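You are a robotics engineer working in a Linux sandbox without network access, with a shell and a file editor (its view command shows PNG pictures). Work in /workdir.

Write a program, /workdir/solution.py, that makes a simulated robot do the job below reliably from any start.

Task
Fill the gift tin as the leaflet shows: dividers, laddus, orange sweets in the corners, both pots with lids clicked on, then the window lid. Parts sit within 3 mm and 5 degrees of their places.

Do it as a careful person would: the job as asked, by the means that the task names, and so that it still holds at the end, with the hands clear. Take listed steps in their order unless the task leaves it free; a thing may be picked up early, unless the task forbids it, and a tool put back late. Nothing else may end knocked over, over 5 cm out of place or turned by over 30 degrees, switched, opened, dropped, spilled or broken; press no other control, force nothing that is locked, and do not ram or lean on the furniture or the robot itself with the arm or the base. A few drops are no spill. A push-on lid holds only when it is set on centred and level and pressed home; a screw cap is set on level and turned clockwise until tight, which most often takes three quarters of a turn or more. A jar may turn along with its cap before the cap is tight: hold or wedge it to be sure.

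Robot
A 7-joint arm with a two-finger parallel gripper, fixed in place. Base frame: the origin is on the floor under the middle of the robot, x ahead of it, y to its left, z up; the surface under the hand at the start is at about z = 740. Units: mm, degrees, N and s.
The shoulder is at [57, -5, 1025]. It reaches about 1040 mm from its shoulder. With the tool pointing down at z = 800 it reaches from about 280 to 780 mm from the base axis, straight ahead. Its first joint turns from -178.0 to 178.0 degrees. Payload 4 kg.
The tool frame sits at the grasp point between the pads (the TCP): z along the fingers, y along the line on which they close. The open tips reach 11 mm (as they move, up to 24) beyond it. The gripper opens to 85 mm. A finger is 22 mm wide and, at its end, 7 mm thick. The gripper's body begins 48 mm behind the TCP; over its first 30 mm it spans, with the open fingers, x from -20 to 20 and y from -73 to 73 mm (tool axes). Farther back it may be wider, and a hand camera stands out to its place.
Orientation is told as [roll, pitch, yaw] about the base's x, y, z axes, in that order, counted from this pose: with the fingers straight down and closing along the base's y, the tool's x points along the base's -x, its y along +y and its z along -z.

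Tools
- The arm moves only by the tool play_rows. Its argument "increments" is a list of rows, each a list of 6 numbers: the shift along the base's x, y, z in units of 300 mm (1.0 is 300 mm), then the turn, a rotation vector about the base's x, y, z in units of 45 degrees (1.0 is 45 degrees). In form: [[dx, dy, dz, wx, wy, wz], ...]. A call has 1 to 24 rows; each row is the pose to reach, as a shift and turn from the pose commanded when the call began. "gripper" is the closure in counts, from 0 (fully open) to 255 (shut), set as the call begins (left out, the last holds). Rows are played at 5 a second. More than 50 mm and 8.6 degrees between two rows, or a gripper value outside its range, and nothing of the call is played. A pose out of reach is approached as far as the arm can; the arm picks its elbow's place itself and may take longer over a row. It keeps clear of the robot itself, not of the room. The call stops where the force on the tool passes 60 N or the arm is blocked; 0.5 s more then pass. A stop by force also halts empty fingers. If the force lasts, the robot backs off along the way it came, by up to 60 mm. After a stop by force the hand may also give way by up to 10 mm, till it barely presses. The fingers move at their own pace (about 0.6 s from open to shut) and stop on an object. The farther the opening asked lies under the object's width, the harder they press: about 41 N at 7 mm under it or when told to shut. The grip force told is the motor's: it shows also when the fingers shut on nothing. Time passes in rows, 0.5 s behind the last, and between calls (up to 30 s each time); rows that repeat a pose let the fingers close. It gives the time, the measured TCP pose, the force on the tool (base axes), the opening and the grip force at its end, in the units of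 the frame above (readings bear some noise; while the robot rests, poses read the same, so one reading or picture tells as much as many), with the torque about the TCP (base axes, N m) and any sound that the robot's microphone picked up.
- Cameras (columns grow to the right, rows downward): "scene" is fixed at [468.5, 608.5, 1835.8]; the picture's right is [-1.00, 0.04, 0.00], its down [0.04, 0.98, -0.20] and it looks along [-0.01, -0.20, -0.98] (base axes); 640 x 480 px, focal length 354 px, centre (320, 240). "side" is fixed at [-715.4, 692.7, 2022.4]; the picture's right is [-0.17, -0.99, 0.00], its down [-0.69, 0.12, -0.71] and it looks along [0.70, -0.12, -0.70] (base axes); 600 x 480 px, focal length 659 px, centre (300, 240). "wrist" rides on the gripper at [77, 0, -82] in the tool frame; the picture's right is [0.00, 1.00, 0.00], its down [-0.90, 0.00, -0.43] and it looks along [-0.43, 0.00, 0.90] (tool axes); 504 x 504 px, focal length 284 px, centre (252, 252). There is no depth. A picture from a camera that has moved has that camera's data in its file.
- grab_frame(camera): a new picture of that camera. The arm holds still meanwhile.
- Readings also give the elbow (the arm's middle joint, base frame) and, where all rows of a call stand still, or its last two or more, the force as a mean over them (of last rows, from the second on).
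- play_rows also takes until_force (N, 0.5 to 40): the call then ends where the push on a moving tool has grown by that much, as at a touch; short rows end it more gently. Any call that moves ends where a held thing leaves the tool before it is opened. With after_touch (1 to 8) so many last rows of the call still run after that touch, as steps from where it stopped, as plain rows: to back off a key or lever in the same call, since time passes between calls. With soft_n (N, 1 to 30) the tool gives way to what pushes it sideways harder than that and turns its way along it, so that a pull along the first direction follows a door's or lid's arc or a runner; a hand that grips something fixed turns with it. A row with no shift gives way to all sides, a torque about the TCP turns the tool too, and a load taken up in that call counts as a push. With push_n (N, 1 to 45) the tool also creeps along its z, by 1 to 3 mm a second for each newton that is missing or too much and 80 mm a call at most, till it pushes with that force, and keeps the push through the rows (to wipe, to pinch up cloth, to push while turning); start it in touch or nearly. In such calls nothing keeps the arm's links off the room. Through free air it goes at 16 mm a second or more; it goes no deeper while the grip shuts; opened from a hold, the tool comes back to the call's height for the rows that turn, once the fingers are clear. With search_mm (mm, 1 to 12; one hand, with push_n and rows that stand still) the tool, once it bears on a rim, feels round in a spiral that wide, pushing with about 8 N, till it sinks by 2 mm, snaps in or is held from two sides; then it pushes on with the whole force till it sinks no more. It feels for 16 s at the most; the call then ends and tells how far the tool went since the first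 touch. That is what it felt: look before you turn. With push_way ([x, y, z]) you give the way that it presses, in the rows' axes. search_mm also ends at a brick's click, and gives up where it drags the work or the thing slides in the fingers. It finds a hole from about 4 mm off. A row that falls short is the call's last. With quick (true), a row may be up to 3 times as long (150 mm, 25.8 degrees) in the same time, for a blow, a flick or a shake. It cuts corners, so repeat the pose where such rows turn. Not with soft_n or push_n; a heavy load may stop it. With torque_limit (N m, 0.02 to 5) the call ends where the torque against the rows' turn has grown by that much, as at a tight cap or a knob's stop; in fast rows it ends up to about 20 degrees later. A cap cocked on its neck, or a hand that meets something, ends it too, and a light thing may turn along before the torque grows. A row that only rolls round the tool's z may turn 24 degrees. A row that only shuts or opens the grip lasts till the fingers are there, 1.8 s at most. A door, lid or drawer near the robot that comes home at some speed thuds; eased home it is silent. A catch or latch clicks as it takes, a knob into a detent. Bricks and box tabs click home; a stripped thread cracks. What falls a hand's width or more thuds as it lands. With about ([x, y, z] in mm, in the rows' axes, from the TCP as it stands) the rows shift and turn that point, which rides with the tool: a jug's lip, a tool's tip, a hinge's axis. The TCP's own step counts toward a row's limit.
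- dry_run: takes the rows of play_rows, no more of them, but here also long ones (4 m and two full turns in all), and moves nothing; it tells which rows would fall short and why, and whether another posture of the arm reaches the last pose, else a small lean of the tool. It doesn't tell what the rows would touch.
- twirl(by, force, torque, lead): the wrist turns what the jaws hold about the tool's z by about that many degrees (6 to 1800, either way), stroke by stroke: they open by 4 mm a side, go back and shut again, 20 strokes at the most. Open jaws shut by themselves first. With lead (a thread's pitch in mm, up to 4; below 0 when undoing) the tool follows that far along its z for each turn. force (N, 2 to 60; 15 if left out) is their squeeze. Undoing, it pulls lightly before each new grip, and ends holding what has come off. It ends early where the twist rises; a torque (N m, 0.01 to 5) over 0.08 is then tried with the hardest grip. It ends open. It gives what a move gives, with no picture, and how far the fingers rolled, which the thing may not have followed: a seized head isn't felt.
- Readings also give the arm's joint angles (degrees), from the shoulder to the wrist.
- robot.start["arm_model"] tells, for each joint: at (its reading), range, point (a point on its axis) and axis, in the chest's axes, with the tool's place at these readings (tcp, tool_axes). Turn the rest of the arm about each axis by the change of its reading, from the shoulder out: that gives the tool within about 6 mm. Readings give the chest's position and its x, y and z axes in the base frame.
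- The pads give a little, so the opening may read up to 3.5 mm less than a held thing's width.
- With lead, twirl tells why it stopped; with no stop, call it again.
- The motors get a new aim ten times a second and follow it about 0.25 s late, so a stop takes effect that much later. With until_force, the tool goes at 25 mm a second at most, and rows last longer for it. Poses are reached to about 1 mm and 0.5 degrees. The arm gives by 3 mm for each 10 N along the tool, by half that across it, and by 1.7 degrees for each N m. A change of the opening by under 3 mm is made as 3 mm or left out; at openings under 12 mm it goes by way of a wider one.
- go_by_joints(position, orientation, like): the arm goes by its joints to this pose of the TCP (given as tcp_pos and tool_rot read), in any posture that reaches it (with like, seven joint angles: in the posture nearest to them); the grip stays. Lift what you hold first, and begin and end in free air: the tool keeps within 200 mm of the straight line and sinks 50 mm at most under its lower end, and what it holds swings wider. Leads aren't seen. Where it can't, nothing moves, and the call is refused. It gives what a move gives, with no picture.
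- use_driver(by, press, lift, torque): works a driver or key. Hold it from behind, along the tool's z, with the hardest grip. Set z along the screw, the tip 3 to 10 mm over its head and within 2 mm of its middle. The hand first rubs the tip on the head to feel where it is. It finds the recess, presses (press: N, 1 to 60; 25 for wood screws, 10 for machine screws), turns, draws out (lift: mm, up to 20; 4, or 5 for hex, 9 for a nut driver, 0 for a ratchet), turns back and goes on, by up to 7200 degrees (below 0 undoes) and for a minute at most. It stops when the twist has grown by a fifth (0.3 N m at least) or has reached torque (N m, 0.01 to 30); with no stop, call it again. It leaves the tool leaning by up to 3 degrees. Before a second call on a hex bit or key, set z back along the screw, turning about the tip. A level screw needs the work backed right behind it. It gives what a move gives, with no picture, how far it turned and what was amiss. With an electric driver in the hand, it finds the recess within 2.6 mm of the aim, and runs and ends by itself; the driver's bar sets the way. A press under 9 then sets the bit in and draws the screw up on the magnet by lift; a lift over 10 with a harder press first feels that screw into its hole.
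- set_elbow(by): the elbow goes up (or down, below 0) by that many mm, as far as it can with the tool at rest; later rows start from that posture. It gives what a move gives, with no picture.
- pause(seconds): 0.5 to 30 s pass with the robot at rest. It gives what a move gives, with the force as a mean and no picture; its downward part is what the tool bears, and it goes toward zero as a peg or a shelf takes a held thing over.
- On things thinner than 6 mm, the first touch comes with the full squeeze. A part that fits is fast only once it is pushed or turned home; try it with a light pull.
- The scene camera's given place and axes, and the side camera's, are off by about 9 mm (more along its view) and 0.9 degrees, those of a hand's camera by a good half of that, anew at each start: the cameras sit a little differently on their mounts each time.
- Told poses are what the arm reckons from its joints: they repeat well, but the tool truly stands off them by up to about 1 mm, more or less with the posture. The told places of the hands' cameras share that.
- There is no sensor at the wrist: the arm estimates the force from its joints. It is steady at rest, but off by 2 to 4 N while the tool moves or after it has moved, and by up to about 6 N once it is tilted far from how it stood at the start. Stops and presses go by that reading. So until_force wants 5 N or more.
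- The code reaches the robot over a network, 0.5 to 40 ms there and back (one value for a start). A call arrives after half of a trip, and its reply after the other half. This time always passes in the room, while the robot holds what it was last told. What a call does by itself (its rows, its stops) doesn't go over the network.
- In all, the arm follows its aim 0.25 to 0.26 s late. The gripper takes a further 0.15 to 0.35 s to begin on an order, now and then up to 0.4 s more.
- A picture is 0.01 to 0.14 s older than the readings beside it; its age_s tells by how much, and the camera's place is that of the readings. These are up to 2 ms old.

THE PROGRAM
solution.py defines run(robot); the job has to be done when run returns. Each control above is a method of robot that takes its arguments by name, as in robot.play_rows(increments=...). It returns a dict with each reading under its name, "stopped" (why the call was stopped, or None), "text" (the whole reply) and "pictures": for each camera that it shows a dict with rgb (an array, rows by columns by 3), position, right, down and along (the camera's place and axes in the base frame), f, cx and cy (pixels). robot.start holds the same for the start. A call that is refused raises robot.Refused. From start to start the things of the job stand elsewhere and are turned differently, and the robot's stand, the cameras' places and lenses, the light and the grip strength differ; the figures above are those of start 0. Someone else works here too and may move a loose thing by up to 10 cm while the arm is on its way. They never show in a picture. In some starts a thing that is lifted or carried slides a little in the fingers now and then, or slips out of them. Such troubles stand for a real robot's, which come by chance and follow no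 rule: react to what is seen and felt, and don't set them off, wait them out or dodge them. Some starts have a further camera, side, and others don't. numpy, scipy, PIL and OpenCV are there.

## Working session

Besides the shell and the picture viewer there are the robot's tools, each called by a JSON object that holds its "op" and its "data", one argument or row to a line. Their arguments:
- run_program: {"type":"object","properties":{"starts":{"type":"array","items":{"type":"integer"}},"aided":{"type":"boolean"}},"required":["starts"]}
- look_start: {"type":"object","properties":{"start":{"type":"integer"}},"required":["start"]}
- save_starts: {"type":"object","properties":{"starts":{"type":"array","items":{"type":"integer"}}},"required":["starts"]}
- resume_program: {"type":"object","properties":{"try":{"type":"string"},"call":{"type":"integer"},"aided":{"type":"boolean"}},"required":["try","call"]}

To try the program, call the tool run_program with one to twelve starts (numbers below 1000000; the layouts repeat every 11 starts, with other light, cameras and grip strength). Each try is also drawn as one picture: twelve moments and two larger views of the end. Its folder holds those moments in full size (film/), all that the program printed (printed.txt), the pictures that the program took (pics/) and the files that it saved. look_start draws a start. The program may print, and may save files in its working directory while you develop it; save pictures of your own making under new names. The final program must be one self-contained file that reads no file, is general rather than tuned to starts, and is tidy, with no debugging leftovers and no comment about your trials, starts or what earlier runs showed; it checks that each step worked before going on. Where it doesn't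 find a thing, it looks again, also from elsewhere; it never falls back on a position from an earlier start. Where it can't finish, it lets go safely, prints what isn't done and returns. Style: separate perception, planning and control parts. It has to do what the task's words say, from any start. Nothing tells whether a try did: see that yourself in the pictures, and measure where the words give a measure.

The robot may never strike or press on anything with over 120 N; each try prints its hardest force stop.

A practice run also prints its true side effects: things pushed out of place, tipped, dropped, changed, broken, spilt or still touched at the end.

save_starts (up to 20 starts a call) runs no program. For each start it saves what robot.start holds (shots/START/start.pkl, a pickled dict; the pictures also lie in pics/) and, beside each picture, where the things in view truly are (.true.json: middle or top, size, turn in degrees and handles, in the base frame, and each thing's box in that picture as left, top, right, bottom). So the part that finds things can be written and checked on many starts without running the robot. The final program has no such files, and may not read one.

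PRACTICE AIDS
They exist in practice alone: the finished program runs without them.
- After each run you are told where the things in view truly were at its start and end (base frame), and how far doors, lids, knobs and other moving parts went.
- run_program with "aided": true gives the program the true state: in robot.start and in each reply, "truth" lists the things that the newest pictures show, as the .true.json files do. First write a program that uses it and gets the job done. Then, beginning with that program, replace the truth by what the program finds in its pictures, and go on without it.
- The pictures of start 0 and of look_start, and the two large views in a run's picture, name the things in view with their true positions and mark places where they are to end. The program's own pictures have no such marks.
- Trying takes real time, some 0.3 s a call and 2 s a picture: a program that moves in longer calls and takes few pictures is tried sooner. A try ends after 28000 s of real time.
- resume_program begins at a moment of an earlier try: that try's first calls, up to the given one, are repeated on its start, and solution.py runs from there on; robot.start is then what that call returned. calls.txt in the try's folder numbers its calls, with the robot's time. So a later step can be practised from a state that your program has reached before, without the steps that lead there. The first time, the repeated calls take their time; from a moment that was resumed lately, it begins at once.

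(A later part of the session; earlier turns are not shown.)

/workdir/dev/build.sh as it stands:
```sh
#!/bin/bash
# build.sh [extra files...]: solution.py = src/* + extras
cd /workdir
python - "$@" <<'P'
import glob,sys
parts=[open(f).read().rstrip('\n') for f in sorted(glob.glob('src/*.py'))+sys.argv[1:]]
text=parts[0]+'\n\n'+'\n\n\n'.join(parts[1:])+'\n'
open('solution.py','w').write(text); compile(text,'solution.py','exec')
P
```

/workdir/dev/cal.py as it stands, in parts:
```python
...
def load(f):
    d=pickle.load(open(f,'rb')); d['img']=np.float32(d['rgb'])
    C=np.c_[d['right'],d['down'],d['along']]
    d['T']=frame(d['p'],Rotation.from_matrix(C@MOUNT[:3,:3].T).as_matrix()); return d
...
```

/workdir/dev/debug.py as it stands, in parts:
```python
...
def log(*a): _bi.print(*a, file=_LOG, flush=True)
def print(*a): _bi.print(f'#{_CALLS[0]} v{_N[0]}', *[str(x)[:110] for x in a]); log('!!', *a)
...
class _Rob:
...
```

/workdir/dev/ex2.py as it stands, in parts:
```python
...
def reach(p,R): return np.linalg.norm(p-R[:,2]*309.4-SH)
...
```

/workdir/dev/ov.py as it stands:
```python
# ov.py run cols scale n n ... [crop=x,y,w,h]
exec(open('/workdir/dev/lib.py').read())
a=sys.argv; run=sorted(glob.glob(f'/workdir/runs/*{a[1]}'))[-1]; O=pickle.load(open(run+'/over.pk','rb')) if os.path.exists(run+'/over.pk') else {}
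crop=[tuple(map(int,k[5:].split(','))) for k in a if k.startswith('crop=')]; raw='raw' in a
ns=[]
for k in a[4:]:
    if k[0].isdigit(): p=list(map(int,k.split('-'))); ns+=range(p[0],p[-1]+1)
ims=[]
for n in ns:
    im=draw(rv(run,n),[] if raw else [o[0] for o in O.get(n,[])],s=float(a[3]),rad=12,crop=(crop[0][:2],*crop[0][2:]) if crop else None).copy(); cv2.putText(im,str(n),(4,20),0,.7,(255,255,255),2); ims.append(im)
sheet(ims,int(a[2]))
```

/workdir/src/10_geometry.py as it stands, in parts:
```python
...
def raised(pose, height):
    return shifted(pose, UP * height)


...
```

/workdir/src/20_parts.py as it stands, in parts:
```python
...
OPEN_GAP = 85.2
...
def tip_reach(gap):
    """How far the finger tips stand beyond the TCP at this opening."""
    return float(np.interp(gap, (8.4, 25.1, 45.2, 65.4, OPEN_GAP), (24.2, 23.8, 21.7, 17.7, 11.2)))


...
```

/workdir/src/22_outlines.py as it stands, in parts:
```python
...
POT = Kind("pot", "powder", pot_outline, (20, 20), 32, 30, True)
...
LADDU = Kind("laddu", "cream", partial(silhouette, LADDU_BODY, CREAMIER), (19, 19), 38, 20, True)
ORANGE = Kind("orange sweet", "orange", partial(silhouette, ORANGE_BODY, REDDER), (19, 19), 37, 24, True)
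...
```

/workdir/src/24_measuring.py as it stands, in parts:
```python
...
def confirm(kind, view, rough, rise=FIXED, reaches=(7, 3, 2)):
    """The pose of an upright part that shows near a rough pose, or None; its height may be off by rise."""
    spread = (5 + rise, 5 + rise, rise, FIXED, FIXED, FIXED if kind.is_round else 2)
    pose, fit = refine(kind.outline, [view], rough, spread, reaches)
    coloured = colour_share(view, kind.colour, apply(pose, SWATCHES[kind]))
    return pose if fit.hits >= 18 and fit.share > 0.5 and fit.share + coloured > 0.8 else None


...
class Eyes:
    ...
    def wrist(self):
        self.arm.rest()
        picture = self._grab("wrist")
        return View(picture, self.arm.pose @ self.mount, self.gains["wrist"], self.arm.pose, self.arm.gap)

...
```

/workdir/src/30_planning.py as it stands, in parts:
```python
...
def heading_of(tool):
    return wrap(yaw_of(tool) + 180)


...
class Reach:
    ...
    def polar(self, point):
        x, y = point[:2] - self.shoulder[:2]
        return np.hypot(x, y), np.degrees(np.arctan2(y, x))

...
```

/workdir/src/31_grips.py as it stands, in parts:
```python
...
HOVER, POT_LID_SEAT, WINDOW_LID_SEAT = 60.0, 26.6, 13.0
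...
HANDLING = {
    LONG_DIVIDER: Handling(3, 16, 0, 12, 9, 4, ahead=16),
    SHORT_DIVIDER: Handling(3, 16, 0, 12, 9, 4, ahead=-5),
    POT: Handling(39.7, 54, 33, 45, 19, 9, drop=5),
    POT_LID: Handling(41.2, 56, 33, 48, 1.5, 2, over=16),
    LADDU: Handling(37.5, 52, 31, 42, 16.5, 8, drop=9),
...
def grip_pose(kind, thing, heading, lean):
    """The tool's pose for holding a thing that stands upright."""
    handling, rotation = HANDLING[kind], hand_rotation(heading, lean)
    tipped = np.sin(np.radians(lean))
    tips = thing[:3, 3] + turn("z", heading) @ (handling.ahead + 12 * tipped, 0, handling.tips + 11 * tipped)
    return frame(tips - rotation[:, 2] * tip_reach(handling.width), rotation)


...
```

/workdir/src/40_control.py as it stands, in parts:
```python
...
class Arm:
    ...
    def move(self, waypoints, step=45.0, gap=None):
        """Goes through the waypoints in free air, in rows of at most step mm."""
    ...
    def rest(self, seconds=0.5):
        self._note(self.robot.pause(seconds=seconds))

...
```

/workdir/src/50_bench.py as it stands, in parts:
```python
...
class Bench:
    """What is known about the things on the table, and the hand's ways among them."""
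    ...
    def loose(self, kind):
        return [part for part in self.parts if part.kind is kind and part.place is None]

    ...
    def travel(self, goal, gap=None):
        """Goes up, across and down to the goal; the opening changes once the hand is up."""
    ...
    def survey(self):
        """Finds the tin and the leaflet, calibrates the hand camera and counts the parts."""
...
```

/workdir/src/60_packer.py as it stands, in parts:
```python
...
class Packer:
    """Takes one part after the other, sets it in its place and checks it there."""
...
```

View /workdir/runs/010_start3/film.png

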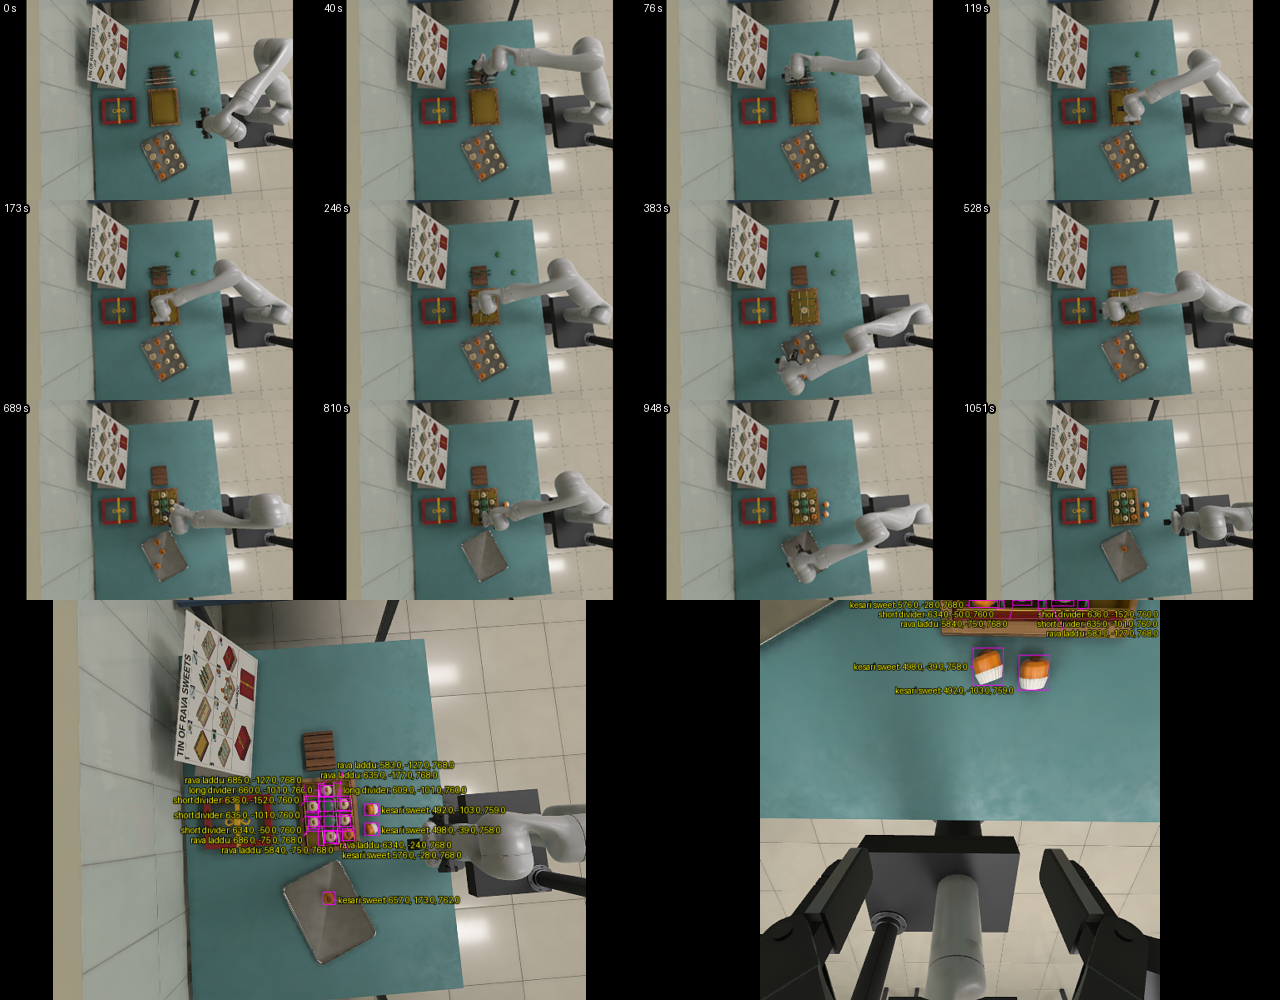

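```bash
cd /workdir; grep -v '\.fit' runs/010_start3/log.txt | sed 's/ q\[[^]]*\]//' | cut -c1-170 | awk '/#33[5-9] /{p=1} p' | sed -n 1,150p
```

```text
   #335 n=1 z=853.8 e[0.1 0.5 0.0 -0.1 0.1 0.1] F[0 -1 -2] gap 85.2/85 g0 
   picture 53 wrist call#337 by f transfer check
   fit rim v53 x[0.6 -0.3 0.0 0.0 0.0 0.1] 105/114 c0.00 at [637.0 -101.7 740.4] 89.8
   fit laddu v53 x[-0.6 0.1 0.0 0.0 0.0 0.0] 48/48 c0.83 at [637.1 -25.8 750.0] 89.8
===== laddu 5 t=608
  plan 6.1 at [584.3 223.5 744.4] lean 0 twist -60 spin 0 side -150 stretch 574
   #338 n=16 z=843.1 e[0.2 -0.5 -0.3 -0.1 0.1 -0.2] F[0 -1 0] gap 85.2/85 g0 
   picture 54 wrist call#340 by f transfer approach
   fit laddu v54 x[0.1 -0.2 0.0 0.0 0.0 0.0] 48/48 c0.26 at [584.5 223.8 744.4] 113.0
  plan 6.1 at [584.5 223.8 744.4] lean 0 twist -60 spin 0 side -150 stretch 574
   #341 n=1 z=828.3 e[-0.2 -0.4 -0.1 0.1 -0.1 -0.1] F[0 0 2] gap 52.1/52 g0 
   #342 n=15 until=7 z=782.8 e[-0.2 0.1 -0.6 0.1 -0.1 0.0] F[0 -1 2] gap 52.1/52 g0 
   #343 n=3 z=783.9 e[-0.1 0.4 0.7 0.1 0.0 0.0] F[0 -1 2] gap 31.3/31 g0 
!! Laddu: the fingers didn't get it.
  forget laddu [584.5 223.8 744.4]
   #344 n=3 z=783.9 e[-0.1 0.3 0.5 0.0 0.0 0.0] F[0 -1 2] gap 41.9/42 g0 
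===== laddu 5 t=623
   #345 n=4 z=826.9 e[0.1 0.2 0.3 0.0 0.0 -0.1] F[-1 0 -1] gap 41.9/42 g0 
   #346 n=10 z=953.6 e[0.0 -0.4 -0.3 0.0 0.0 0.0] F[1 -1 0] gap 85.2/85 g0 
   picture 55 wrist call#348 by find scan look
  plan 6.1 at [640.1 292.4 744.4] lean 0 twist 56 spin 0 side -30 stretch 653
   #349 n=10 z=843.3 e[-0.2 -0.3 -0.1 0.1 0.3 0.0] F[-1 0 1] gap 85.2/85 g0 
   picture 56 wrist call#351 by f transfer approach
   fit laddu v56 x[0.5 0.5 0.0 0.0 0.0 0.0] 48/48 c0.79 at [639.4 292.7 744.4] 113.0
  plan 6.1 at [639.4 292.7 744.4] lean 0 twist 56 spin 0 side -30 stretch 653
   #352 n=1 z=828.3 e[0.4 0.0 -0.1 0.2 -0.2 -0.1] F[0 0 1] gap 52.4/52 g0 
   #353 n=15 until=7 z=782.9 e[0.3 0.3 -0.5 0.1 -0.1 -0.1] F[2 -2 2] gap 52.4/52 g0 
   #354 n=3 z=783.2 e[0.4 0.2 0.0 0.1 -0.1 0.0] F[1 -2 2] gap 37.2/31 g32 
   #355 n=5 z=841.1 e[0.3 0.0 -0.1 -0.3 0.4 0.0] F[0 -1 -2] gap 37.2/31 g33 
   #356 n=18 z=818.0 e[0.1 0.0 -0.8 0.0 -0.1 0.0] F[0 -2 1] gap 37.2/31 g32 
   picture 57 wrist call#358 by f transfer set_in
   fit rim v57 x[-0.2 -0.2 0.0 0.0 0.0 0.0] 60/78 c0.00 at [637.2 -101.9 740.4] 89.9
   fit laddu v57 x[0.2 -0.1 0.3 0.0 0.0 0.0] 29/35 c0.34 at [637.1 -178.0 779.9] 89.9
   #359 n=1 z=817.4 e[-0.3 0.0 0.6 0.0 -0.1 0.0] F[0 -2 0] gap 37.2/31 g32 
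   #360 n=10 until=6 z=793.2 e[-0.3 0.1 -0.5 0.0 -0.1 0.0] F[0 -2 1] gap 37.2/31 g32 
  lower True [-0.3 0.1 4.4 0.0 -0.1 0.0]
   #361 n=3 z=794.1 e[-0.3 -0.2 0.6 0.0 -0.1 0.0] F[0 -2 0] gap 41.5/42 g0 
   #362 n=3 z=826.9 e[0.3 0.3 0.3 0.0 -0.1 0.0] F[0 -2 0] gap 41.5/42 g0 
   #363 n=1 z=853.5 e[-0.3 -0.3 -0.2 0.0 0.3 0.0] F[1 1 0] gap 85.2/85 g0 
   picture 58 wrist call#365 by f transfer check
   fit rim v58 x[-0.3 -0.2 0.0 0.0 0.0 -0.1] 100/110 c0.00 at [637.4 -102.2 740.4] 89.8
   fit laddu v58 x[-0.1 -0.1 0.0 0.0 0.0 0.0] 43/48 c0.64 at [637.2 -178.8 750.0] 89.8
===== orange sweet 0 t=656
  plan 7.2 at [683.2 339.3 744.4] lean 3 twist 24 spin 0 side -60 stretch 698
   #366 n=15 z=847.0 e[1.1 -0.7 1.5 0.1 0.2 0.0] F[1 1 -1] gap 85.2/85 g0 
   picture 59 wrist call#368 by f transfer approach
   fit orange sweet v59 x[0.2 -0.4 0.0 0.0 0.0 0.0] 42/48 c0.98 at [683.4 339.6 744.4] 113.0
  plan 7.2 at [683.4 339.6 744.4] lean 3 twist 24 spin 0 side -60 stretch 698
   #369 n=1 z=829.3 e[-0.1 -0.3 -1.2 -0.1 -0.1 0.0] F[0 -1 -1] gap 52.1/52 g0 
   #370 n=15 until=7 z=784.0 e[-0.1 -0.4 -1.5 -0.1 -0.1 0.0] F[-2 0 2] gap 52.1/52 g0 
   #371 n=3 z=784.0 e[-0.1 -0.2 0.0 0.0 -0.1 0.0] F[-2 0 0] gap 36.9/31 g26 
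   #372 n=5 z=841.8 e[-0.4 1.1 -0.2 -0.1 0.0 0.1] F[1 0 1] gap 36.9/31 g26 
   #373 n=15 z=819.0 e[-0.4 0.0 -0.6 0.0 0.0 0.2] F[1 -2 1] gap 36.9/31 g26 
   picture 60 wrist call#375 by f transfer set_in
   fit rim v60 x[-0.1 0.4 0.0 0.0 0.0 0.0] 19/30 c0.00 at [637.0 -102.4 740.4] 89.7
   fit orange sweet v60 x[-0.3 0.4 1.6 0.0 0.0 0.0] 14/36 c0.53 at [586.2 -25.9 781.5] 90.0
   #376 n=1 z=818.3 e[0.1 0.0 0.7 0.0 0.0 0.2] F[0 -2 1] gap 36.9/31 g26 
   #377 n=9 until=6 z=796.6 e[0.4 -0.3 0.0 0.0 0.0 -0.2] F[-2 0 0] gap 36.9/31 g25 
  lower True [0.4 -0.3 7.0 0.0 0.0 -0.2]
   #378 n=3 z=796.6 e[0.4 -0.2 0.0 0.0 0.0 -0.1] F[-2 0 1] gap 42.5/42 g0 
   #379 n=3 z=827.6 e[-0.1 0.2 0.5 0.0 0.0 -0.2] F[-3 -1 -1] gap 42.5/42 g0 
   #380 n=1 z=856.8 e[-0.1 -0.2 0.2 0.0 0.2 -0.1] F[-1 1 -2] gap 85.2/85 g0 
   picture 61 wrist call#382 by f transfer check
   fit rim v61 x[-0.3 0.0 0.0 0.0 0.0 0.1] 65/67 c0.00 at [637.0 -102.6 740.4] 89.9
   fit orange sweet v61 x[-2.0 1.7 0.0 0.0 0.0 0.0] 26/48 c1.00 at [584.5 -28.0 750.0] 89.9
!! Orange sweet: a orange sweet sits 2.6 mm off its place.
===== orange sweet 0 t=684
  plan 15.3 at [584.5 -28.0 750.0] lean 3 twist -117 spin 0 side 150 stretch 539
   #383 n=24 z=856.5 e[0.1 0.2 -0.2 0.1 -0.1 -0.2] F[1 -1 -1] gap 85.2/85 g0 
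   picture 62 wrist call#385 by f transfer approach
   fit orange sweet v62 x[0.0 -0.3 0.0 0.0 0.0 0.0] 36/48 c0.95 at [584.8 -28.0 750.0] 89.9
  plan 15.3 at [584.8 -28.0 750.0] lean 3 twist -117 spin 0 side 150 stretch 539
   #386 n=1 z=842.3 e[0.3 -0.1 0.6 0.1 -0.1 -0.1] F[-1 0 0] gap 52.4/52 g0 
   #387 n=16 until=7 z=796.7 e[-0.6 0.1 0.0 0.1 -0.1 -0.1] F[1 1 0] gap 52.4/52 g0 
   #388 n=3 z=799.0 e[0.2 0.3 2.3 0.0 -0.1 0.0] F[-1 1 3] gap 32.9/31 g7 
   #389 n=1 z=799.2 e[0.0 0.0 -1.9 0.1 0.1 0.0] F[0 1 0] gap 32.5/31 g6 
   #390 n=1 z=801.3 e[0.0 0.1 0.3 0.1 0.1 0.0] F[1 1 -1] gap 30.4/31 g1 
   #391 n=2 z=801.4 e[0.0 0.0 0.1 0.1 0.1 0.1] F[1 0 -1] gap 30.1/31 g0 stopped in row 2: the held thing left the tool
!! Orange sweet: stopped in row 2: the held thing left the tool; the commanded pose is now the measured one.
  forget orange sweet [586.6 -25.2 740.4]
   #392 n=3 z=801.4 e[0.0 0.0 0.1 0.0 0.1 0.1] F[1 0 -1] gap 41.9/42 g0 
===== orange sweet 0 t=702
  plan 7.3 at [709.2 277.2 744.4] lean 3 twist 30 spin 0 side -60 stretch 695
   #393 n=3 z=827.5 e[-0.3 0.2 0.4 0.0 0.0 0.0] F[2 0 -2] gap 41.9/42 g0 
   #394 n=24 z=842.8 e[-0.3 0.5 -0.4 -0.2 0.1 -0.1] F[1 0 -1] gap 85.2/85 g0 
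   #395 n=4 z=845.6 e[-0.4 0.4 0.1 -0.1 -0.1 0.1] F[-1 -2 0] gap 85.2/85 g0 
   picture 63 wrist call#397 by f transfer approach
   fit orange sweet v63 x[0.1 -0.9 0.0 0.0 0.0 0.0] 36/48 c0.93 at [710.0 277.6 744.4] 113.0
  plan 7.3 at [710.0 277.6 744.4] lean 3 twist 30 spin 0 side -60 stretch 696
   #398 n=1 z=830.2 e[0.1 -0.3 -0.3 0.1 -0.1 0.1] F[-1 0 -1] gap 52.4/52 g0 
   #399 n=15 until=7 z=785.3 e[0.1 -0.5 -0.2 0.0 0.0 0.1] F[-2 0 1] gap 52.4/52 g0 
   #400 n=3 z=785.5 e[0.2 -0.2 0.1 0.1 -0.1 0.0] F[-2 0 1] gap 36.3/31 g21 
   #401 n=5 z=843.4 e[-0.1 0.4 -0.1 0.1 0.0 0.1] F[-1 0 0] gap 36.3/31 g21 
   #402 n=14 z=827.9 e[0.5 0.2 6.8 0.0 -0.1 -0.1] F[-3 -1 13] gap 36.3/31 g21 
   #403 n=1 z=826.7 e[1.2 0.1 5.6 0.0 -0.4 -0.1] F[-5 0 21] gap 36.3/31 g21 
   picture 64 wrist call#405 by f transfer set_in
   fit rim v64 x[0.1 -0.1 0.0 0.0 0.0 0.0] 27/39 c0.00 at [637.1 -102.5 740.4] 89.8
   fit orange sweet v64 x[-0.1 -0.1 2.9 0.0 0.0 0.0] 13/35 c0.50 at [588.3 -26.2 788.1] 89.7
   #406 n=2 z=822.7 e[2.5 0.1 3.6 -0.1 -0.6 0.0] F[-4 1 27] gap 37.2/31 g34 
   #407 n=1 z=822.6 e[2.1 0.1 3.5 -0.1 -1.0 0.0] F[-2 0 31] gap 37.2/31 g34 
   #408 n=11 until=6 z=796.1 e[0.9 -0.3 -0.5 -0.3 -0.5 0.1] F[0 2 2] gap 36.3/31 g20 stopped in row 11: touch
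  lower True [0.9 -0.3 5.0 -0.3 -0.5 0.1]
   #409 n=3 z=795.2 e[1.5 -0.5 -1.2 -0.2 -0.4 0.1] F[0 2 1] gap 41.9/42 g0 
   #410 n=3 z=826.2 e[-0.5 -0.4 -1.0 -0.1 -0.3 0.1] F[0 -1 -1] gap 41.9/42 g0 
   #411 n=1 z=855.2 e[-0.3 0.2 -0.9 -0.1 0.0 0.1] F[0 0 0] gap 85.2/85 g0 
   picture 65 wrist call#413 by f transfer check
   fit rim v65 x[0.3 0.1 0.0 0.0 0.0 0.0] 58/68 c0.00 at [636.9 -102.3 740.4] 89.8
   fit orange sweet v65 x[-0.6 0.2 0.0 0.0 0.0 0.0] 6/48 c0.58 at [586.0 -26.2 750.0] 89.8
  forget orange sweet [587.6 -26.3 755.0]
!! Orange sweet: a orange sweet doesn't show in its place.
===== orange sweet 0 t=736
  plan 6.7 at [699.8 126.5 744.4] lean 0 twist 12 spin 0 side -90 stretch 656
   #414 n=6 z=844.4 e[-0.1 0.1 -0.5 -0.1 -0.1 0.0] F[-1 -2 0] gap 85.2/85 g0 
   picture 66 wrist call#416 by f transfer approach
   fit orange sweet v66 x[0.5 -0.1 0.0 0.0 0.0 0.0] 41/48 c0.96 at [699.8 127.0 744.4] 113.0
  plan 6.7 at [699.8 127.0 744.4] lean 0 twist 12 spin 0 side -90 stretch 656
   #417 n=1 z=829.7 e[0.3 0.1 -0.2 -0.1 -0.1 0.0] F[0 0 2] gap 52.4/52 g0 
   #418 n=15 until=7 z=784.7 e[0.3 -0.3 -0.2 -0.1 -0.1 0.0] F[1 0 3] gap 52.4/52 g0 
   #419 n=3 z=784.7 e[0.1 -0.1 -0.1 0.0 -0.1 0.0] F[1 0 3] gap 36.9/31 g29 
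   #420 n=5 z=843.4 e[-0.3 -0.3 0.7 0.0 -0.1 0.0] F[-1 1 -2] gap 36.9/31 g29 
   #421 n=10 z=827.8 e[0.7 -0.3 7.5 -0.1 -0.2 -0.1] F[-3 -1 14] gap 36.9/31 g29 
   #422 n=1 z=827.5 e[1.9 0.0 7.2 -0.3 -0.7 -0.1] F[-6 -1 27] gap 37.2/31 g30 
   picture 67 wrist call#424 by f transfer set_in
   fit rim v67 x[0.1 0.4 0.0 0.0 0.0 0.0] 56/72 c0.00 at [636.5 -102.1 740.4] 89.8
   fit orange sweet v67 x[0.1 -1.0 2.0 0.0 0.0 0.0] 18/34 c0.53 at [589.9 -25.6 789.0] 89.8
   #425 n=3 z=817.0 e[3.6 0.0 0.7 -0.2 -1.0 0.0] F[0 -2 24] gap 38.1/31 g33 
   #426 n=1 z=816.7 e[2.2 0.3 0.4 -0.3 -0.9 0.0] F[5 -2 23] gap 37.5/31 g30 
   #427 n=8 until=6 z=797.9 e[-0.9 -0.1 0.9 0.2 -0.7 -0.1] F[4 -1 24] gap 37.2/31 g29 
  lower True [-0.9 -0.1 9.6 0.2 -0.7 -0.1]
   #428 n=3 z=798.2 e[-0.7 -0.4 0.9 0.1 -0.5 -0.1] F[0 -1 0] gap 42.5/42 g0 
   #429 n=3 z=810.9 e[-7.7 0.3 -15.7 0.2 1.1 -0.2] F[-1 2 -2] gap 42.5/42 g0 
   #430 n=2 z=827.0 e[0.0 0.1 0.4 0.1 1.0 0.4] F[-2 0 -1] gap 42.5/42 g0 
   #431 n=1 z=857.8 e[0.1 0.5 0.3 0.1 0.5 0.0] F[0 0 -2] gap 85.2/85 g0 
   picture 68 wrist call#433 by f transfer check
   fit rim v68 x[0.6 1.3 0.0 0.0 0.0 0.5] 76/93 c0.00 at [635.2 -101.5 740.4] 90.3
   fit orange sweet v68 x[-1.3 2.9 0.0 0.0 0.0 0.0] 11/48 c0.53 at [580.9 -26.6 750.0] 90.3
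  forget orange sweet [585.4 -25.5 759.6]
!! Orange sweet: a orange sweet doesn't show in its place.
===== orange sweet 0 t=764
  plan 6.6 at [673.8 188.5 744.4] lean 0 twist 6 spin 0 side -90 stretch 646
   #434 n=7 z=844.9 e[0.7 -1.6 0.0 -0.1 0.4 -0.2] F[-1 0 0] gap 85.2/85 g0 
   picture 69 wrist call#436 by f transfer approach
   fit orange sweet v69 x[0.5 -0.2 0.0 0.0 0.0 0.0] 42/48 c0.75 at [673.8 189.1 744.4] 113.0
  plan 6.6 at [673.8 189.1 744.4] lean 0 twist 6 spin 0 side -90 stretch 646
   #437 n=1 z=829.8 e[0.3 1.3 -0.1 -0.1 0.4 -0.2] F[1 -2 1] gap 52.4/52 g0 
   #438 n=15 until=7 z=784.6 e[-0.6 0.1 -0.3 -0.1 0.3 0.2] F[0 -2 0] gap 52.4/52 g0 
   #439 n=3 z=785.3 e[-0.2 0.3 0.5 -0.1 0.2 0.2] F[0 -2 -1] gap 37.2/31 g29 
   #440 n=5 z=843.9 e[0.3 0.4 0.6 -0.1 0.1 0.1] F[1 0 -1] gap 37.2/31 g29 
   #441 n=11 z=827.2 e[0.7 -0.2 6.3 -0.1 -0.1 0.0] F[-2 -2 14] gap 37.2/31 g29 
   #442 n=1 z=826.6 e[2.7 -0.2 5.7 -0.2 -0.6 0.0] F[-2 -1 21] gap 37.2/31 g30 
```

```bash
cd /workdir; python dev/ov.py 010_start3 4 1 59-63; cp /tmp/m1.png /tmp/m2.png; grep -v '\.fit' runs/010_start4/log.txt | sed 's/ q\[[^]]*\]//' | cut -c1-170 | awk '/#34[3-9] /{p=1} p' | sed -n 1,22p; grep '\.fit' runs/010_start4/log.txt | grep -E 'v(6[0-9]) ' | grep orange | head -20; python dev/ov.py 010_start4 4 1 54 55 58 66-70
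```

```text
   picture 54 wrist call#344 by f transfer approach
   fit orange sweet v54 x[0.2 -0.3 0.0 0.0 0.0 0.0] 37/48 c1.00 at [137.4 789.3 743.8] 137.4
  plan 10.6 at [137.4 789.3 743.8] lean 18 twist -7 spin 0 side -60 stretch 697
   #345 n=1 z=831.9 e[0.2 0.1 0.2 -0.1 0.2 0.0] F[1 2 0] gap 52.4/52 g0 
   #346 n=16 until=7 z=786.6 e[0.2 -0.1 -0.1 -0.1 0.2 0.0] F[3 2 0] gap 52.4/52 g0 
   #347 n=3 z=786.6 e[0.1 -0.1 0.0 0.0 0.1 0.0] F[3 2 0] gap 36.1/31 g13 
   #348 n=5 z=844.2 e[0.1 -0.1 -0.4 0.0 0.1 0.0] F[1 1 0] gap 36.1/31 g13 
   #349 n=14 z=845.3 e[-121.2 168.8 23.1 0.1 -0.2 1.8] F[2 0 -2] gap 31.2/31 g0 stopped in row 4: the held thing left the tool
!! Orange sweet: stopped in row 4: the held thing left the tool; the commanded pose is now the measured one.
  forget orange sweet [236.7 704.6 739.8]
   #350 n=3 z=845.2 e[-0.1 0.0 -0.1 0.1 -0.2 0.0] F[2 -1 -1] gap 42.6/42 g0 
===== orange sweet 0 t=632
  plan 9.0 at [187.0 743.9 743.8] lean 12 twist -3 spin 0 side -60 stretch 691
   #351 n=2 z=845.7 e[-0.3 -0.1 -0.5 0.1 0.0 -0.1] F[-1 2 -3] gap 85.1/85 g0 
   picture 55 wrist call#353 by f transfer approach
   fit orange sweet v55 x[0.2 0.7 0.0 0.0 0.0 0.0] 44/48 c1.00 at [186.3 743.5 743.8] 137.4
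  plan 9.0 at [186.3 743.5 743.8] lean 12 twist -3 spin 0 side -60 stretch 691
   #354 n=1 z=831.3 e[0.2 0.0 0.1 0.1 0.0 -0.1] F[1 1 -1] gap 52.4/52 g0 
   #355 n=16 until=7 z=786.1 e[0.0 -0.5 -0.1 0.1 0.0 -0.1] F[0 0 0] gap 52.4/52 g0 
   #356 n=3 z=786.3 e[0.0 -0.3 0.2 0.1 0.0 -0.1] F[0 1 0] gap 36.1/31 g13 
   #357 n=5 z=844.0 e[0.0 0.1 -0.3 0.0 0.0 0.0] F[1 1 -1] gap 36.1/31 g13 
   #358 n=12 z=821.6 e[-0.2 0.1 -0.3 -0.2 0.1 0.2] F[2 2 -1] gap 36.1/31 g13 
   .fit orange sweet v61 x[-0.4 -1.6 -0.8 0.0 0.0 0.0] 38/48 c0.96 at [239.1 603.0 743.0] 0.0
   .fit orange sweet v61 x[0.0 0.0 0.0 0.0 0.0 0.0] 37/48 c0.96 at [239.3 603.4 743.8] 0.0
   .fit orange sweet v61 x[3.0 7.0 7.2 0.0 0.0 0.0] 34/48 c0.95 at [358.1 539.6 751.0] 0.0
   .fit orange sweet v61 x[0.1 0.0 0.0 0.0 0.0 0.0] 34/48 c0.97 at [359.2 538.2 749.4] 0.0
   .fit orange sweet v61 x[-5.4 -0.2 -1.0 0.0 0.0 0.0] 17/48 c0.50 at [277.6 663.0 742.8] -0.0
   .fit orange sweet v64 x[-5.6 -2.6 -2.8 0.0 0.0 0.0] 25/48 c0.48 at [277.6 663.0 741.1] -0.0
   .fit orange sweet v64 x[-0.2 -0.1 0.0 0.0 0.0 0.0] 25/48 c0.47 at [277.1 663.6 743.8] 0.0
   .fit orange sweet v65 x[-5.3 -6.2 -11.7 0.0 0.0 0.0] 23/48 c0.58 at [277.8 660.4 732.1] -0.0
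   .fit orange sweet v66 x[-3.9 1.4 6.6 0.0 0.0 0.0] 39/48 c1.00 at [430.8 609.5 750.4] -0.0
   .fit orange sweet v66 x[0.0 0.0 0.0 0.0 0.0 0.0] 42/48 c1.00 at [431.2 609.2 749.4] -0.0
   .fit orange sweet v66 x[-3.1 0.3 4.2 0.0 0.0 0.0] 28/33 c1.00 at [359.5 537.8 748.0] -0.0
   .fit orange sweet v66 x[0.0 0.0 0.0 0.0 0.0 0.0] 29/33 c1.00 at [359.1 538.6 749.4] -0.0
   .fit orange sweet v66 x[-4.1 -0.5 1.2 0.0 0.0 0.0] 22/48 c0.54 at [279.0 663.1 745.0] 0.0
   .fit orange sweet v68 x[-3.2 2.4 5.9 0.0 0.0 0.0] 39/48 c1.00 at [431.2 609.6 749.7] -0.0
   .fit orange sweet v68 x[0.0 0.0 0.0 0.0 0.0 0.0] 39/48 c1.00 at [431.4 609.5 749.4] -0.0
   .fit orange sweet v68 x[10.0 -20.0 -31.0 0.0 0.0 0.0] 26/39 c0.98 at [372.4 518.2 712.8] -0.0
   .fit orange sweet v68 x[-4.1 -0.2 -2.0 0.0 0.0 0.0] 19/48 c0.51 at [278.8 662.5 741.8] 0.0
```

View /tmp/m2.png

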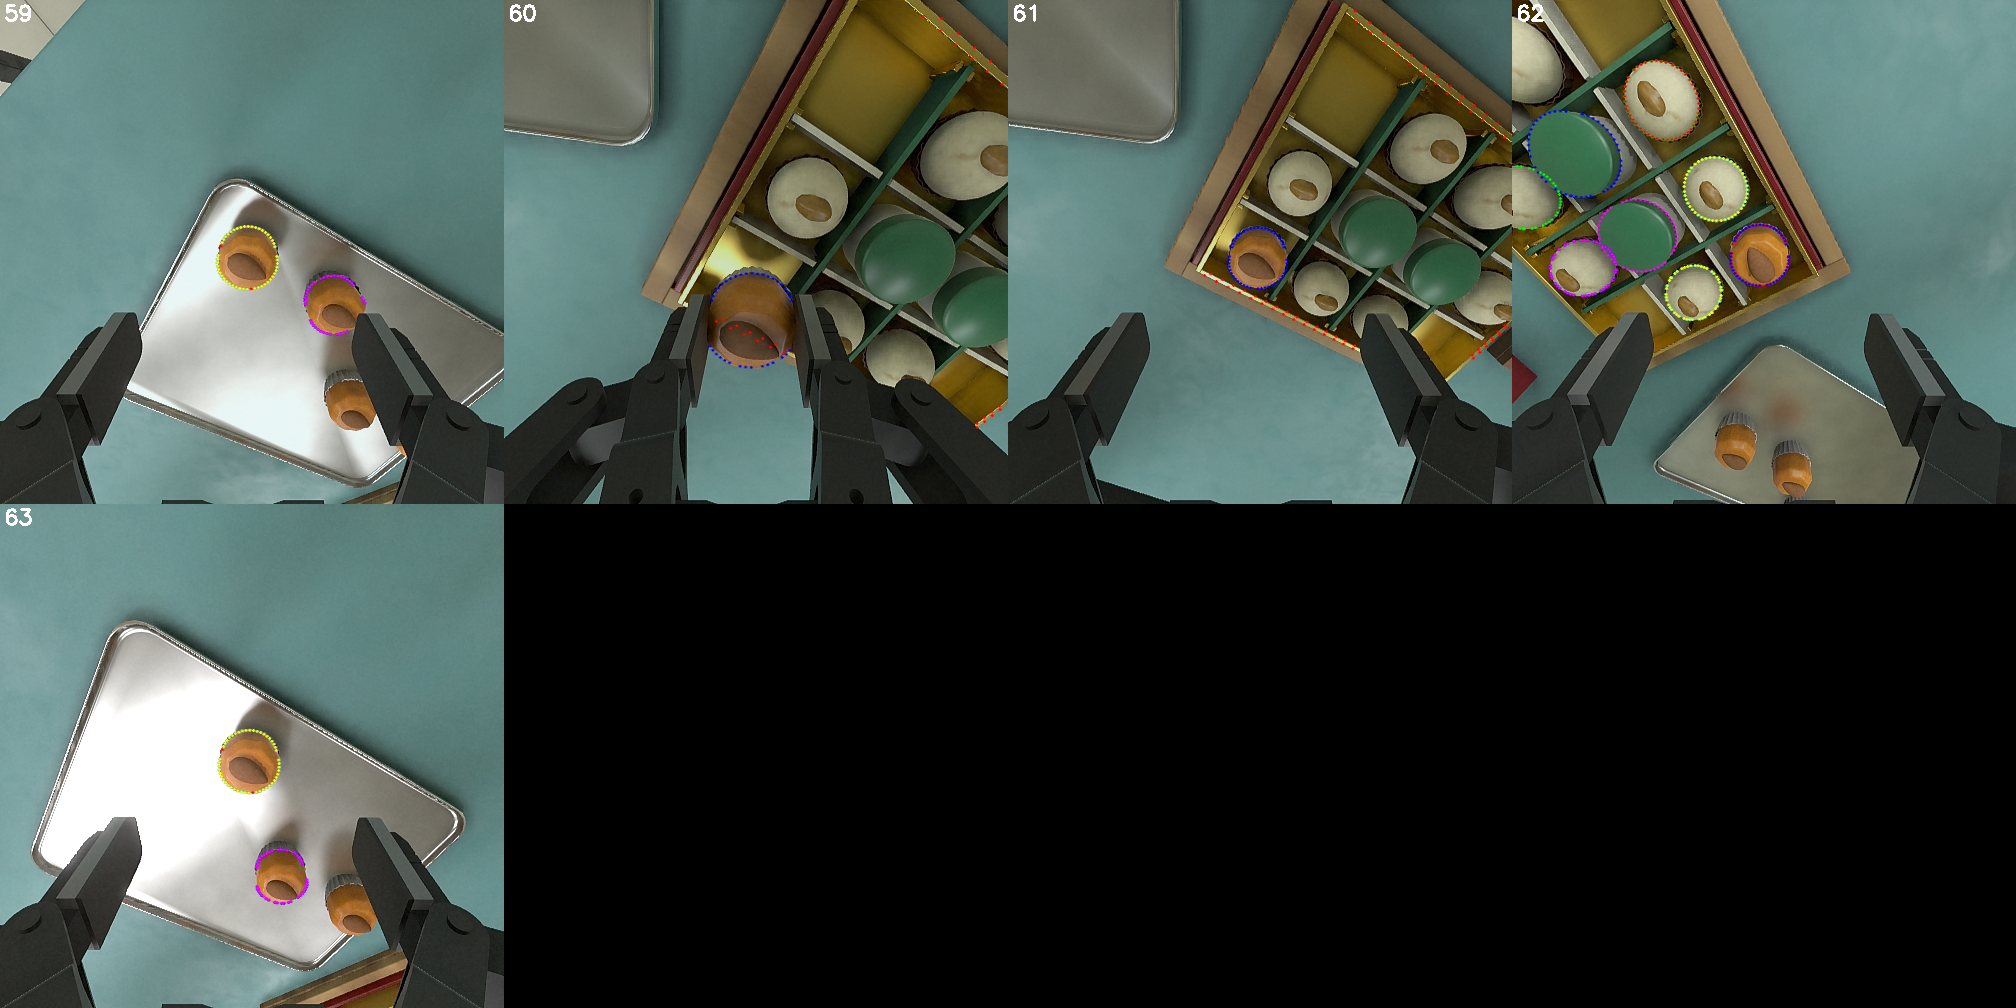

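View /tmp/m1.png

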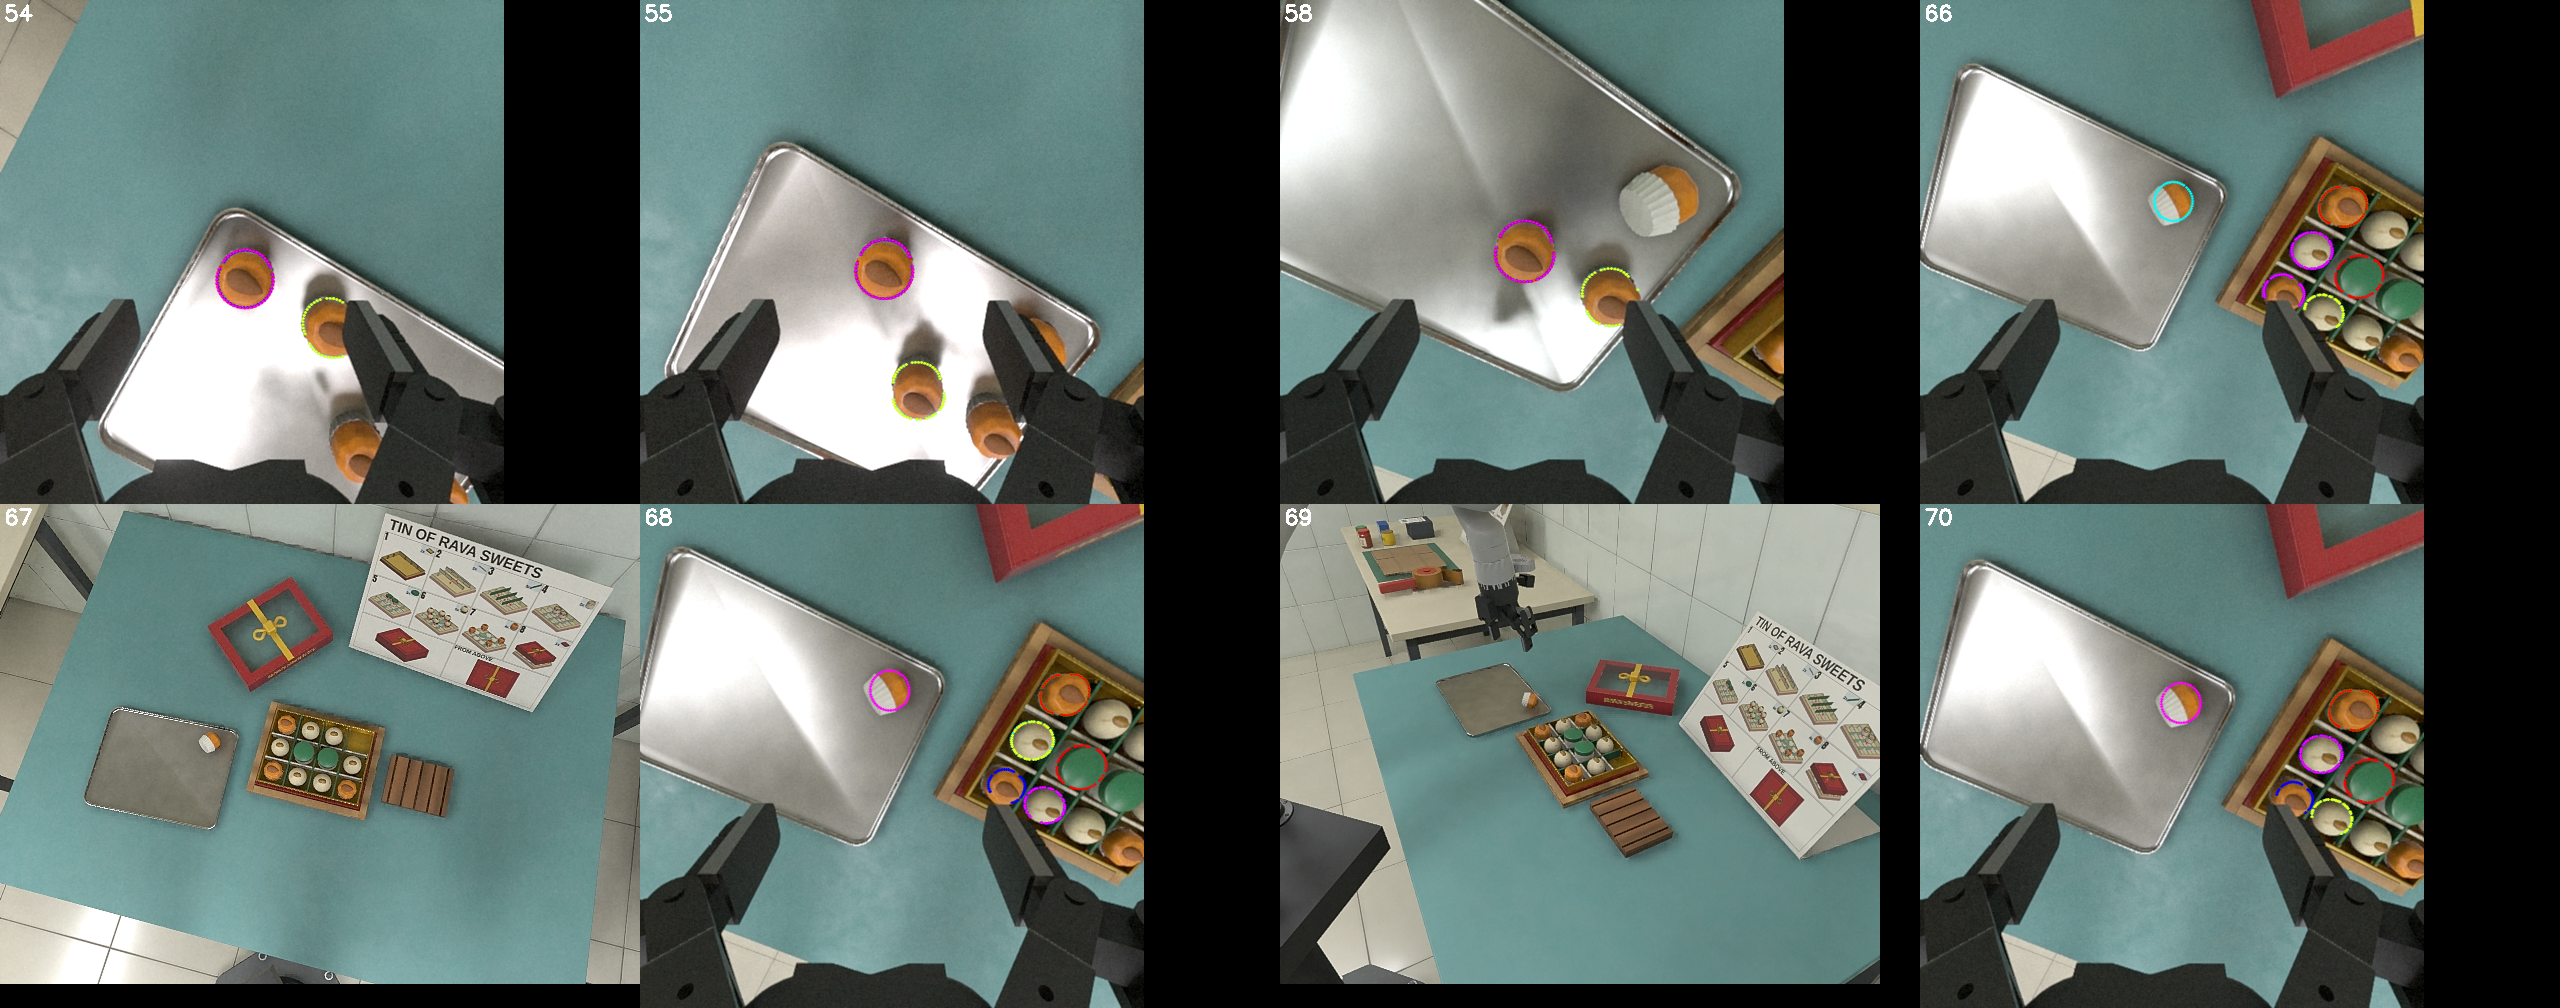

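```bash
cd /workdir; python - <<'P'
import json,glob
seen=set()
for f in sorted(glob.glob('shots/*/pics/*.true.json'))[:12]:
    d=json.load(open(f)); L=d if isinstance(d,list) else d.get('things',d)
    for t in L:
        if t['name'] not in seen: seen.add(t['name']); print(t)
P
cat > dev/t3.py <<'P'
def run(robot):
    robot=_Rob(robot); b=Bench(robot); p=Packer(b); b.survey(); arm=b.arm
    for kind in (ORANGE, LADDU, POT):
        part=min(b.loose(kind), key=lambda q:b.reach.polar(q.pose[:3,3])[0])
        plan=p.plan(part,0)
        b.travel(raised(plan.grip,HOVER),OPEN_GAP); part.pose=confirm(kind,b.eyes.wrist(),part.pose)
        out=[]
        for tips in (4,8,11,14,16,18,20,22,24,26):
            grip=raised(grip_pose(kind,part.pose,heading_of(plan.grip),0),tips-HANDLING[kind].tips)
            arm.move([grip],5,gap=48); arm.grip(31); a=(arm.gap,_LAST[0]['gripper_force'],arm.pose[2,3]-tip_reach(arm.gap)-part.pose[2,3]); arm.rest(3)
            out.append(f'{tips}: h{a[2]:.1f} {a[0]} g{a[1]:.0f} -> {arm.gap} g{_LAST[0]["gripper_force"]:.0f} Fz{arm.force[2]:.0f}'); arm.grip(48)
        log('PROFILE',kind.name,*out,sep='\n ') if 0 else [log('PROFILE',kind.name,o) for o in out]
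P
dev/build.sh dev/debug.py dev/t3.py
```

```text
{'name': 'long divider', 'centre': [643.0, 304.0, 762.0], 'size': [203.0, 3.0, 20.0], 'yaw': 33.0, 'tilt': 0, 'foot_top_z': [752.0, 772.0], 'box': [235, 198, 291, 236]}
{'name': 'short divider', 'centre': [673.0, 259.0, 762.0], 'size': [152.0, 3.0, 20.0], 'yaw': 33.0, 'tilt': 0, 'foot_top_z': [752.0, 772.0], 'box': [233, 189, 275, 218]}
{'name': 'rava laddu', 'centre': [134.0, 655.0, 762.0], 'size': [38.0, 38.0, 37.0], 'yaw': -42.0, 'tilt': 0, 'foot_top_z': [744.0, 781.0], 'box': [431, 319, 445, 333]}
{'name': 'kesari sweet', 'centre': [279.0, 614.0, 762.0], 'size': [38.0, 38.0, 37.0], 'yaw': -42.0, 'tilt': 0, 'foot_top_z': [744.0, 781.0], 'box': [381, 307, 395, 321]}
{'name': 'nut powder pot', 'centre': [325.0, 664.0, 760.0], 'size': [40.0, 40.0, 32.0], 'yaw': -42.0, 'tilt': 0, 'foot_top_z': [744.0, 776.0], 'box': [366, 325, 381, 339]}
```

{"op": "run_program", "data": {
  "starts": [6]
}}

```text
start 6: the program ran to its end; ended at 312 s after 161 calls; force stops 0; side effects: none; picture: runs/011_start6/film.png
truly, at the start (base frame, mm): long divider middle [630.0, -261.0, 762.0], turned 0.0 degrees; long divider middle [630.0, -288.0, 762.0], turned 0.0 degrees; short divider middle [630.0, -315.0, 762.0], turned 0.0 degrees; short divider middle [630.0, -342.0, 762.0], turned 0.0 degrees; short divider middle [630.0, -369.0, 762.0], turned 0.0 degrees; rava laddu middle [469.0, 310.0, 762.0], turned -86.0 degrees; rava laddu middle [474.0, 243.0, 762.0], turned -86.0 degrees; rava laddu middle [478.0, 176.0, 762.0], turned -86.0 degrees; rava laddu middle [483.0, 109.0, 762.0], turned -86.0 degrees; rava laddu middle [537.0, 315.0, 762.0], turned -86.0 degrees; rava laddu middle [541.0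, 248.0, 762.0], turned -86.0 degrees; kesari sweet middle [546.0, 181.0, 762.0], turned -86.0 degrees; kesari sweet middle [551.0, 114.0, 762.0], turned -86.0 degrees; kesari sweet middle [605.0, 319.0, 762.0], turned -86.0 degrees; kesari sweet middle [609.0, 252.0, 762.0], turned -86.0 degrees; nut powder pot middle [614.0, 185.0, 760.0], turned -86.0 degrees
truly, at the end (base frame, mm): long divider middle [630.0, -261.0, 762.0], turned 0.0 degrees; long divider middle [630.0, -288.0, 762.0], turned 0.0 degrees; short divider middle [630.0, -315.0, 762.0], turned 0.0 degrees; short divider middle [630.0, -342.0, 762.0], turned 0.0 degrees; short divider middle [630.0, -369.0, 762.0], turned 0.0 degrees; rava laddu middle [469.0, 310.0, 762.0], turned -86.0 degrees; rava laddu middle [474.0, 243.0, 762.0], turned -86.0 degrees; rava laddu middle [478.0, 176.0, 762.0], turned -86.0 degrees; rava laddu middle [483.0, 110.0, 762.0], turned -86.0 degrees; rava laddu middle [537.0, 314.0, 762.0], turned -86.0 degrees; rava laddu middle [541.0, 248.0, 762.0], turned -86.0 degrees; kesari sweet middle [546.0, 181.0, 762.0], turned -86.0 degrees; kesari sweet middle [552.0, 115.0, 762.0], turned -85.0 degrees; kesari sweet middle [605.0, 319.0, 762.0], turned -86.0 degrees; kesari sweet middle [609.0, 252.0, 762.0], turned -86.0 degrees; nut powder pot middle [614.0, 185.0, 760.0], turned -86.0 degrees
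```

```bash
cd /workdir; grep PROFILE runs/011_start6/log.txt
```

```text
PROFILE orange sweet 4: h4.8 37.2 g22 -> 37.2 g22 Fz5
PROFILE orange sweet 8: h8.0 37.6 g22 -> 37.6 g22 Fz1
PROFILE orange sweet 11: h11.1 37.6 g27 -> 37.6 g28 Fz1
PROFILE orange sweet 14: h14.4 37.2 g24 -> 37.2 g25 Fz1
PROFILE orange sweet 16: h15.4 36.8 g22 -> 36.8 g22 Fz0
PROFILE orange sweet 18: h18.0 36.4 g18 -> 36.4 g17 Fz-1
PROFILE orange sweet 20: h20.0 36.0 g18 -> 36.0 g19 Fz0
PROFILE orange sweet 22: h22.0 35.6 g17 -> 35.6 g16 Fz1
PROFILE orange sweet 24: h24.3 33.6 g11 -> 33.6 g10 Fz1
PROFILE orange sweet 26: h25.6 32.0 g3 -> 32.0 g3 Fz0
PROFILE laddu 4: h3.7 37.2 g22 -> 37.2 g22 Fz1
PROFILE laddu 8: h8.4 37.6 g22 -> 37.6 g22 Fz-0
PROFILE laddu 11: h10.6 37.6 g25 -> 37.6 g25 Fz-1
PROFILE laddu 14: h14.8 37.2 g25 -> 37.2 g24 Fz4
PROFILE laddu 16: h16.2 36.8 g22 -> 36.8 g22 Fz1
PROFILE laddu 18: h17.5 36.4 g17 -> 36.4 g18 Fz1
PROFILE laddu 20: h20.5 36.0 g19 -> 36.0 g19 Fz3
PROFILE laddu 22: h21.8 35.6 g17 -> 35.6 g17 Fz-0
PROFILE laddu 24: h24.1 34.0 g11 -> 34.0 g11 Fz4
PROFILE laddu 26: h25.2 32.8 g6 -> 32.8 g6 Fz1
PROFILE pot 4: h3.5 40.0 g28 -> 40.0 g28 Fz1
PROFILE pot 8: h8.0 40.0 g28 -> 40.0 g28 Fz0
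PROFILE pot 11: h11.5 40.0 g28 -> 40.0 g28 Fz1
PROFILE pot 14: h13.9 40.0 g28 -> 40.0 g28 Fz1
PROFILE pot 16: h16.2 40.0 g28 -> 40.0 g28 Fz1
PROFILE pot 18: h17.7 40.0 g28 -> 40.0 g28 Fz1
PROFILE pot 20: h20.3 40.0 g27 -> 40.0 g28 Fz1
PROFILE pot 22: h22.0 39.6 g28 -> 39.6 g28 Fz0
PROFILE pot 24: h26.1 35.6 g18 -> 35.6 g18 Fz5
PROFILE pot 26: h26.5 35.6 g19 -> 35.6 g19 Fz2
```

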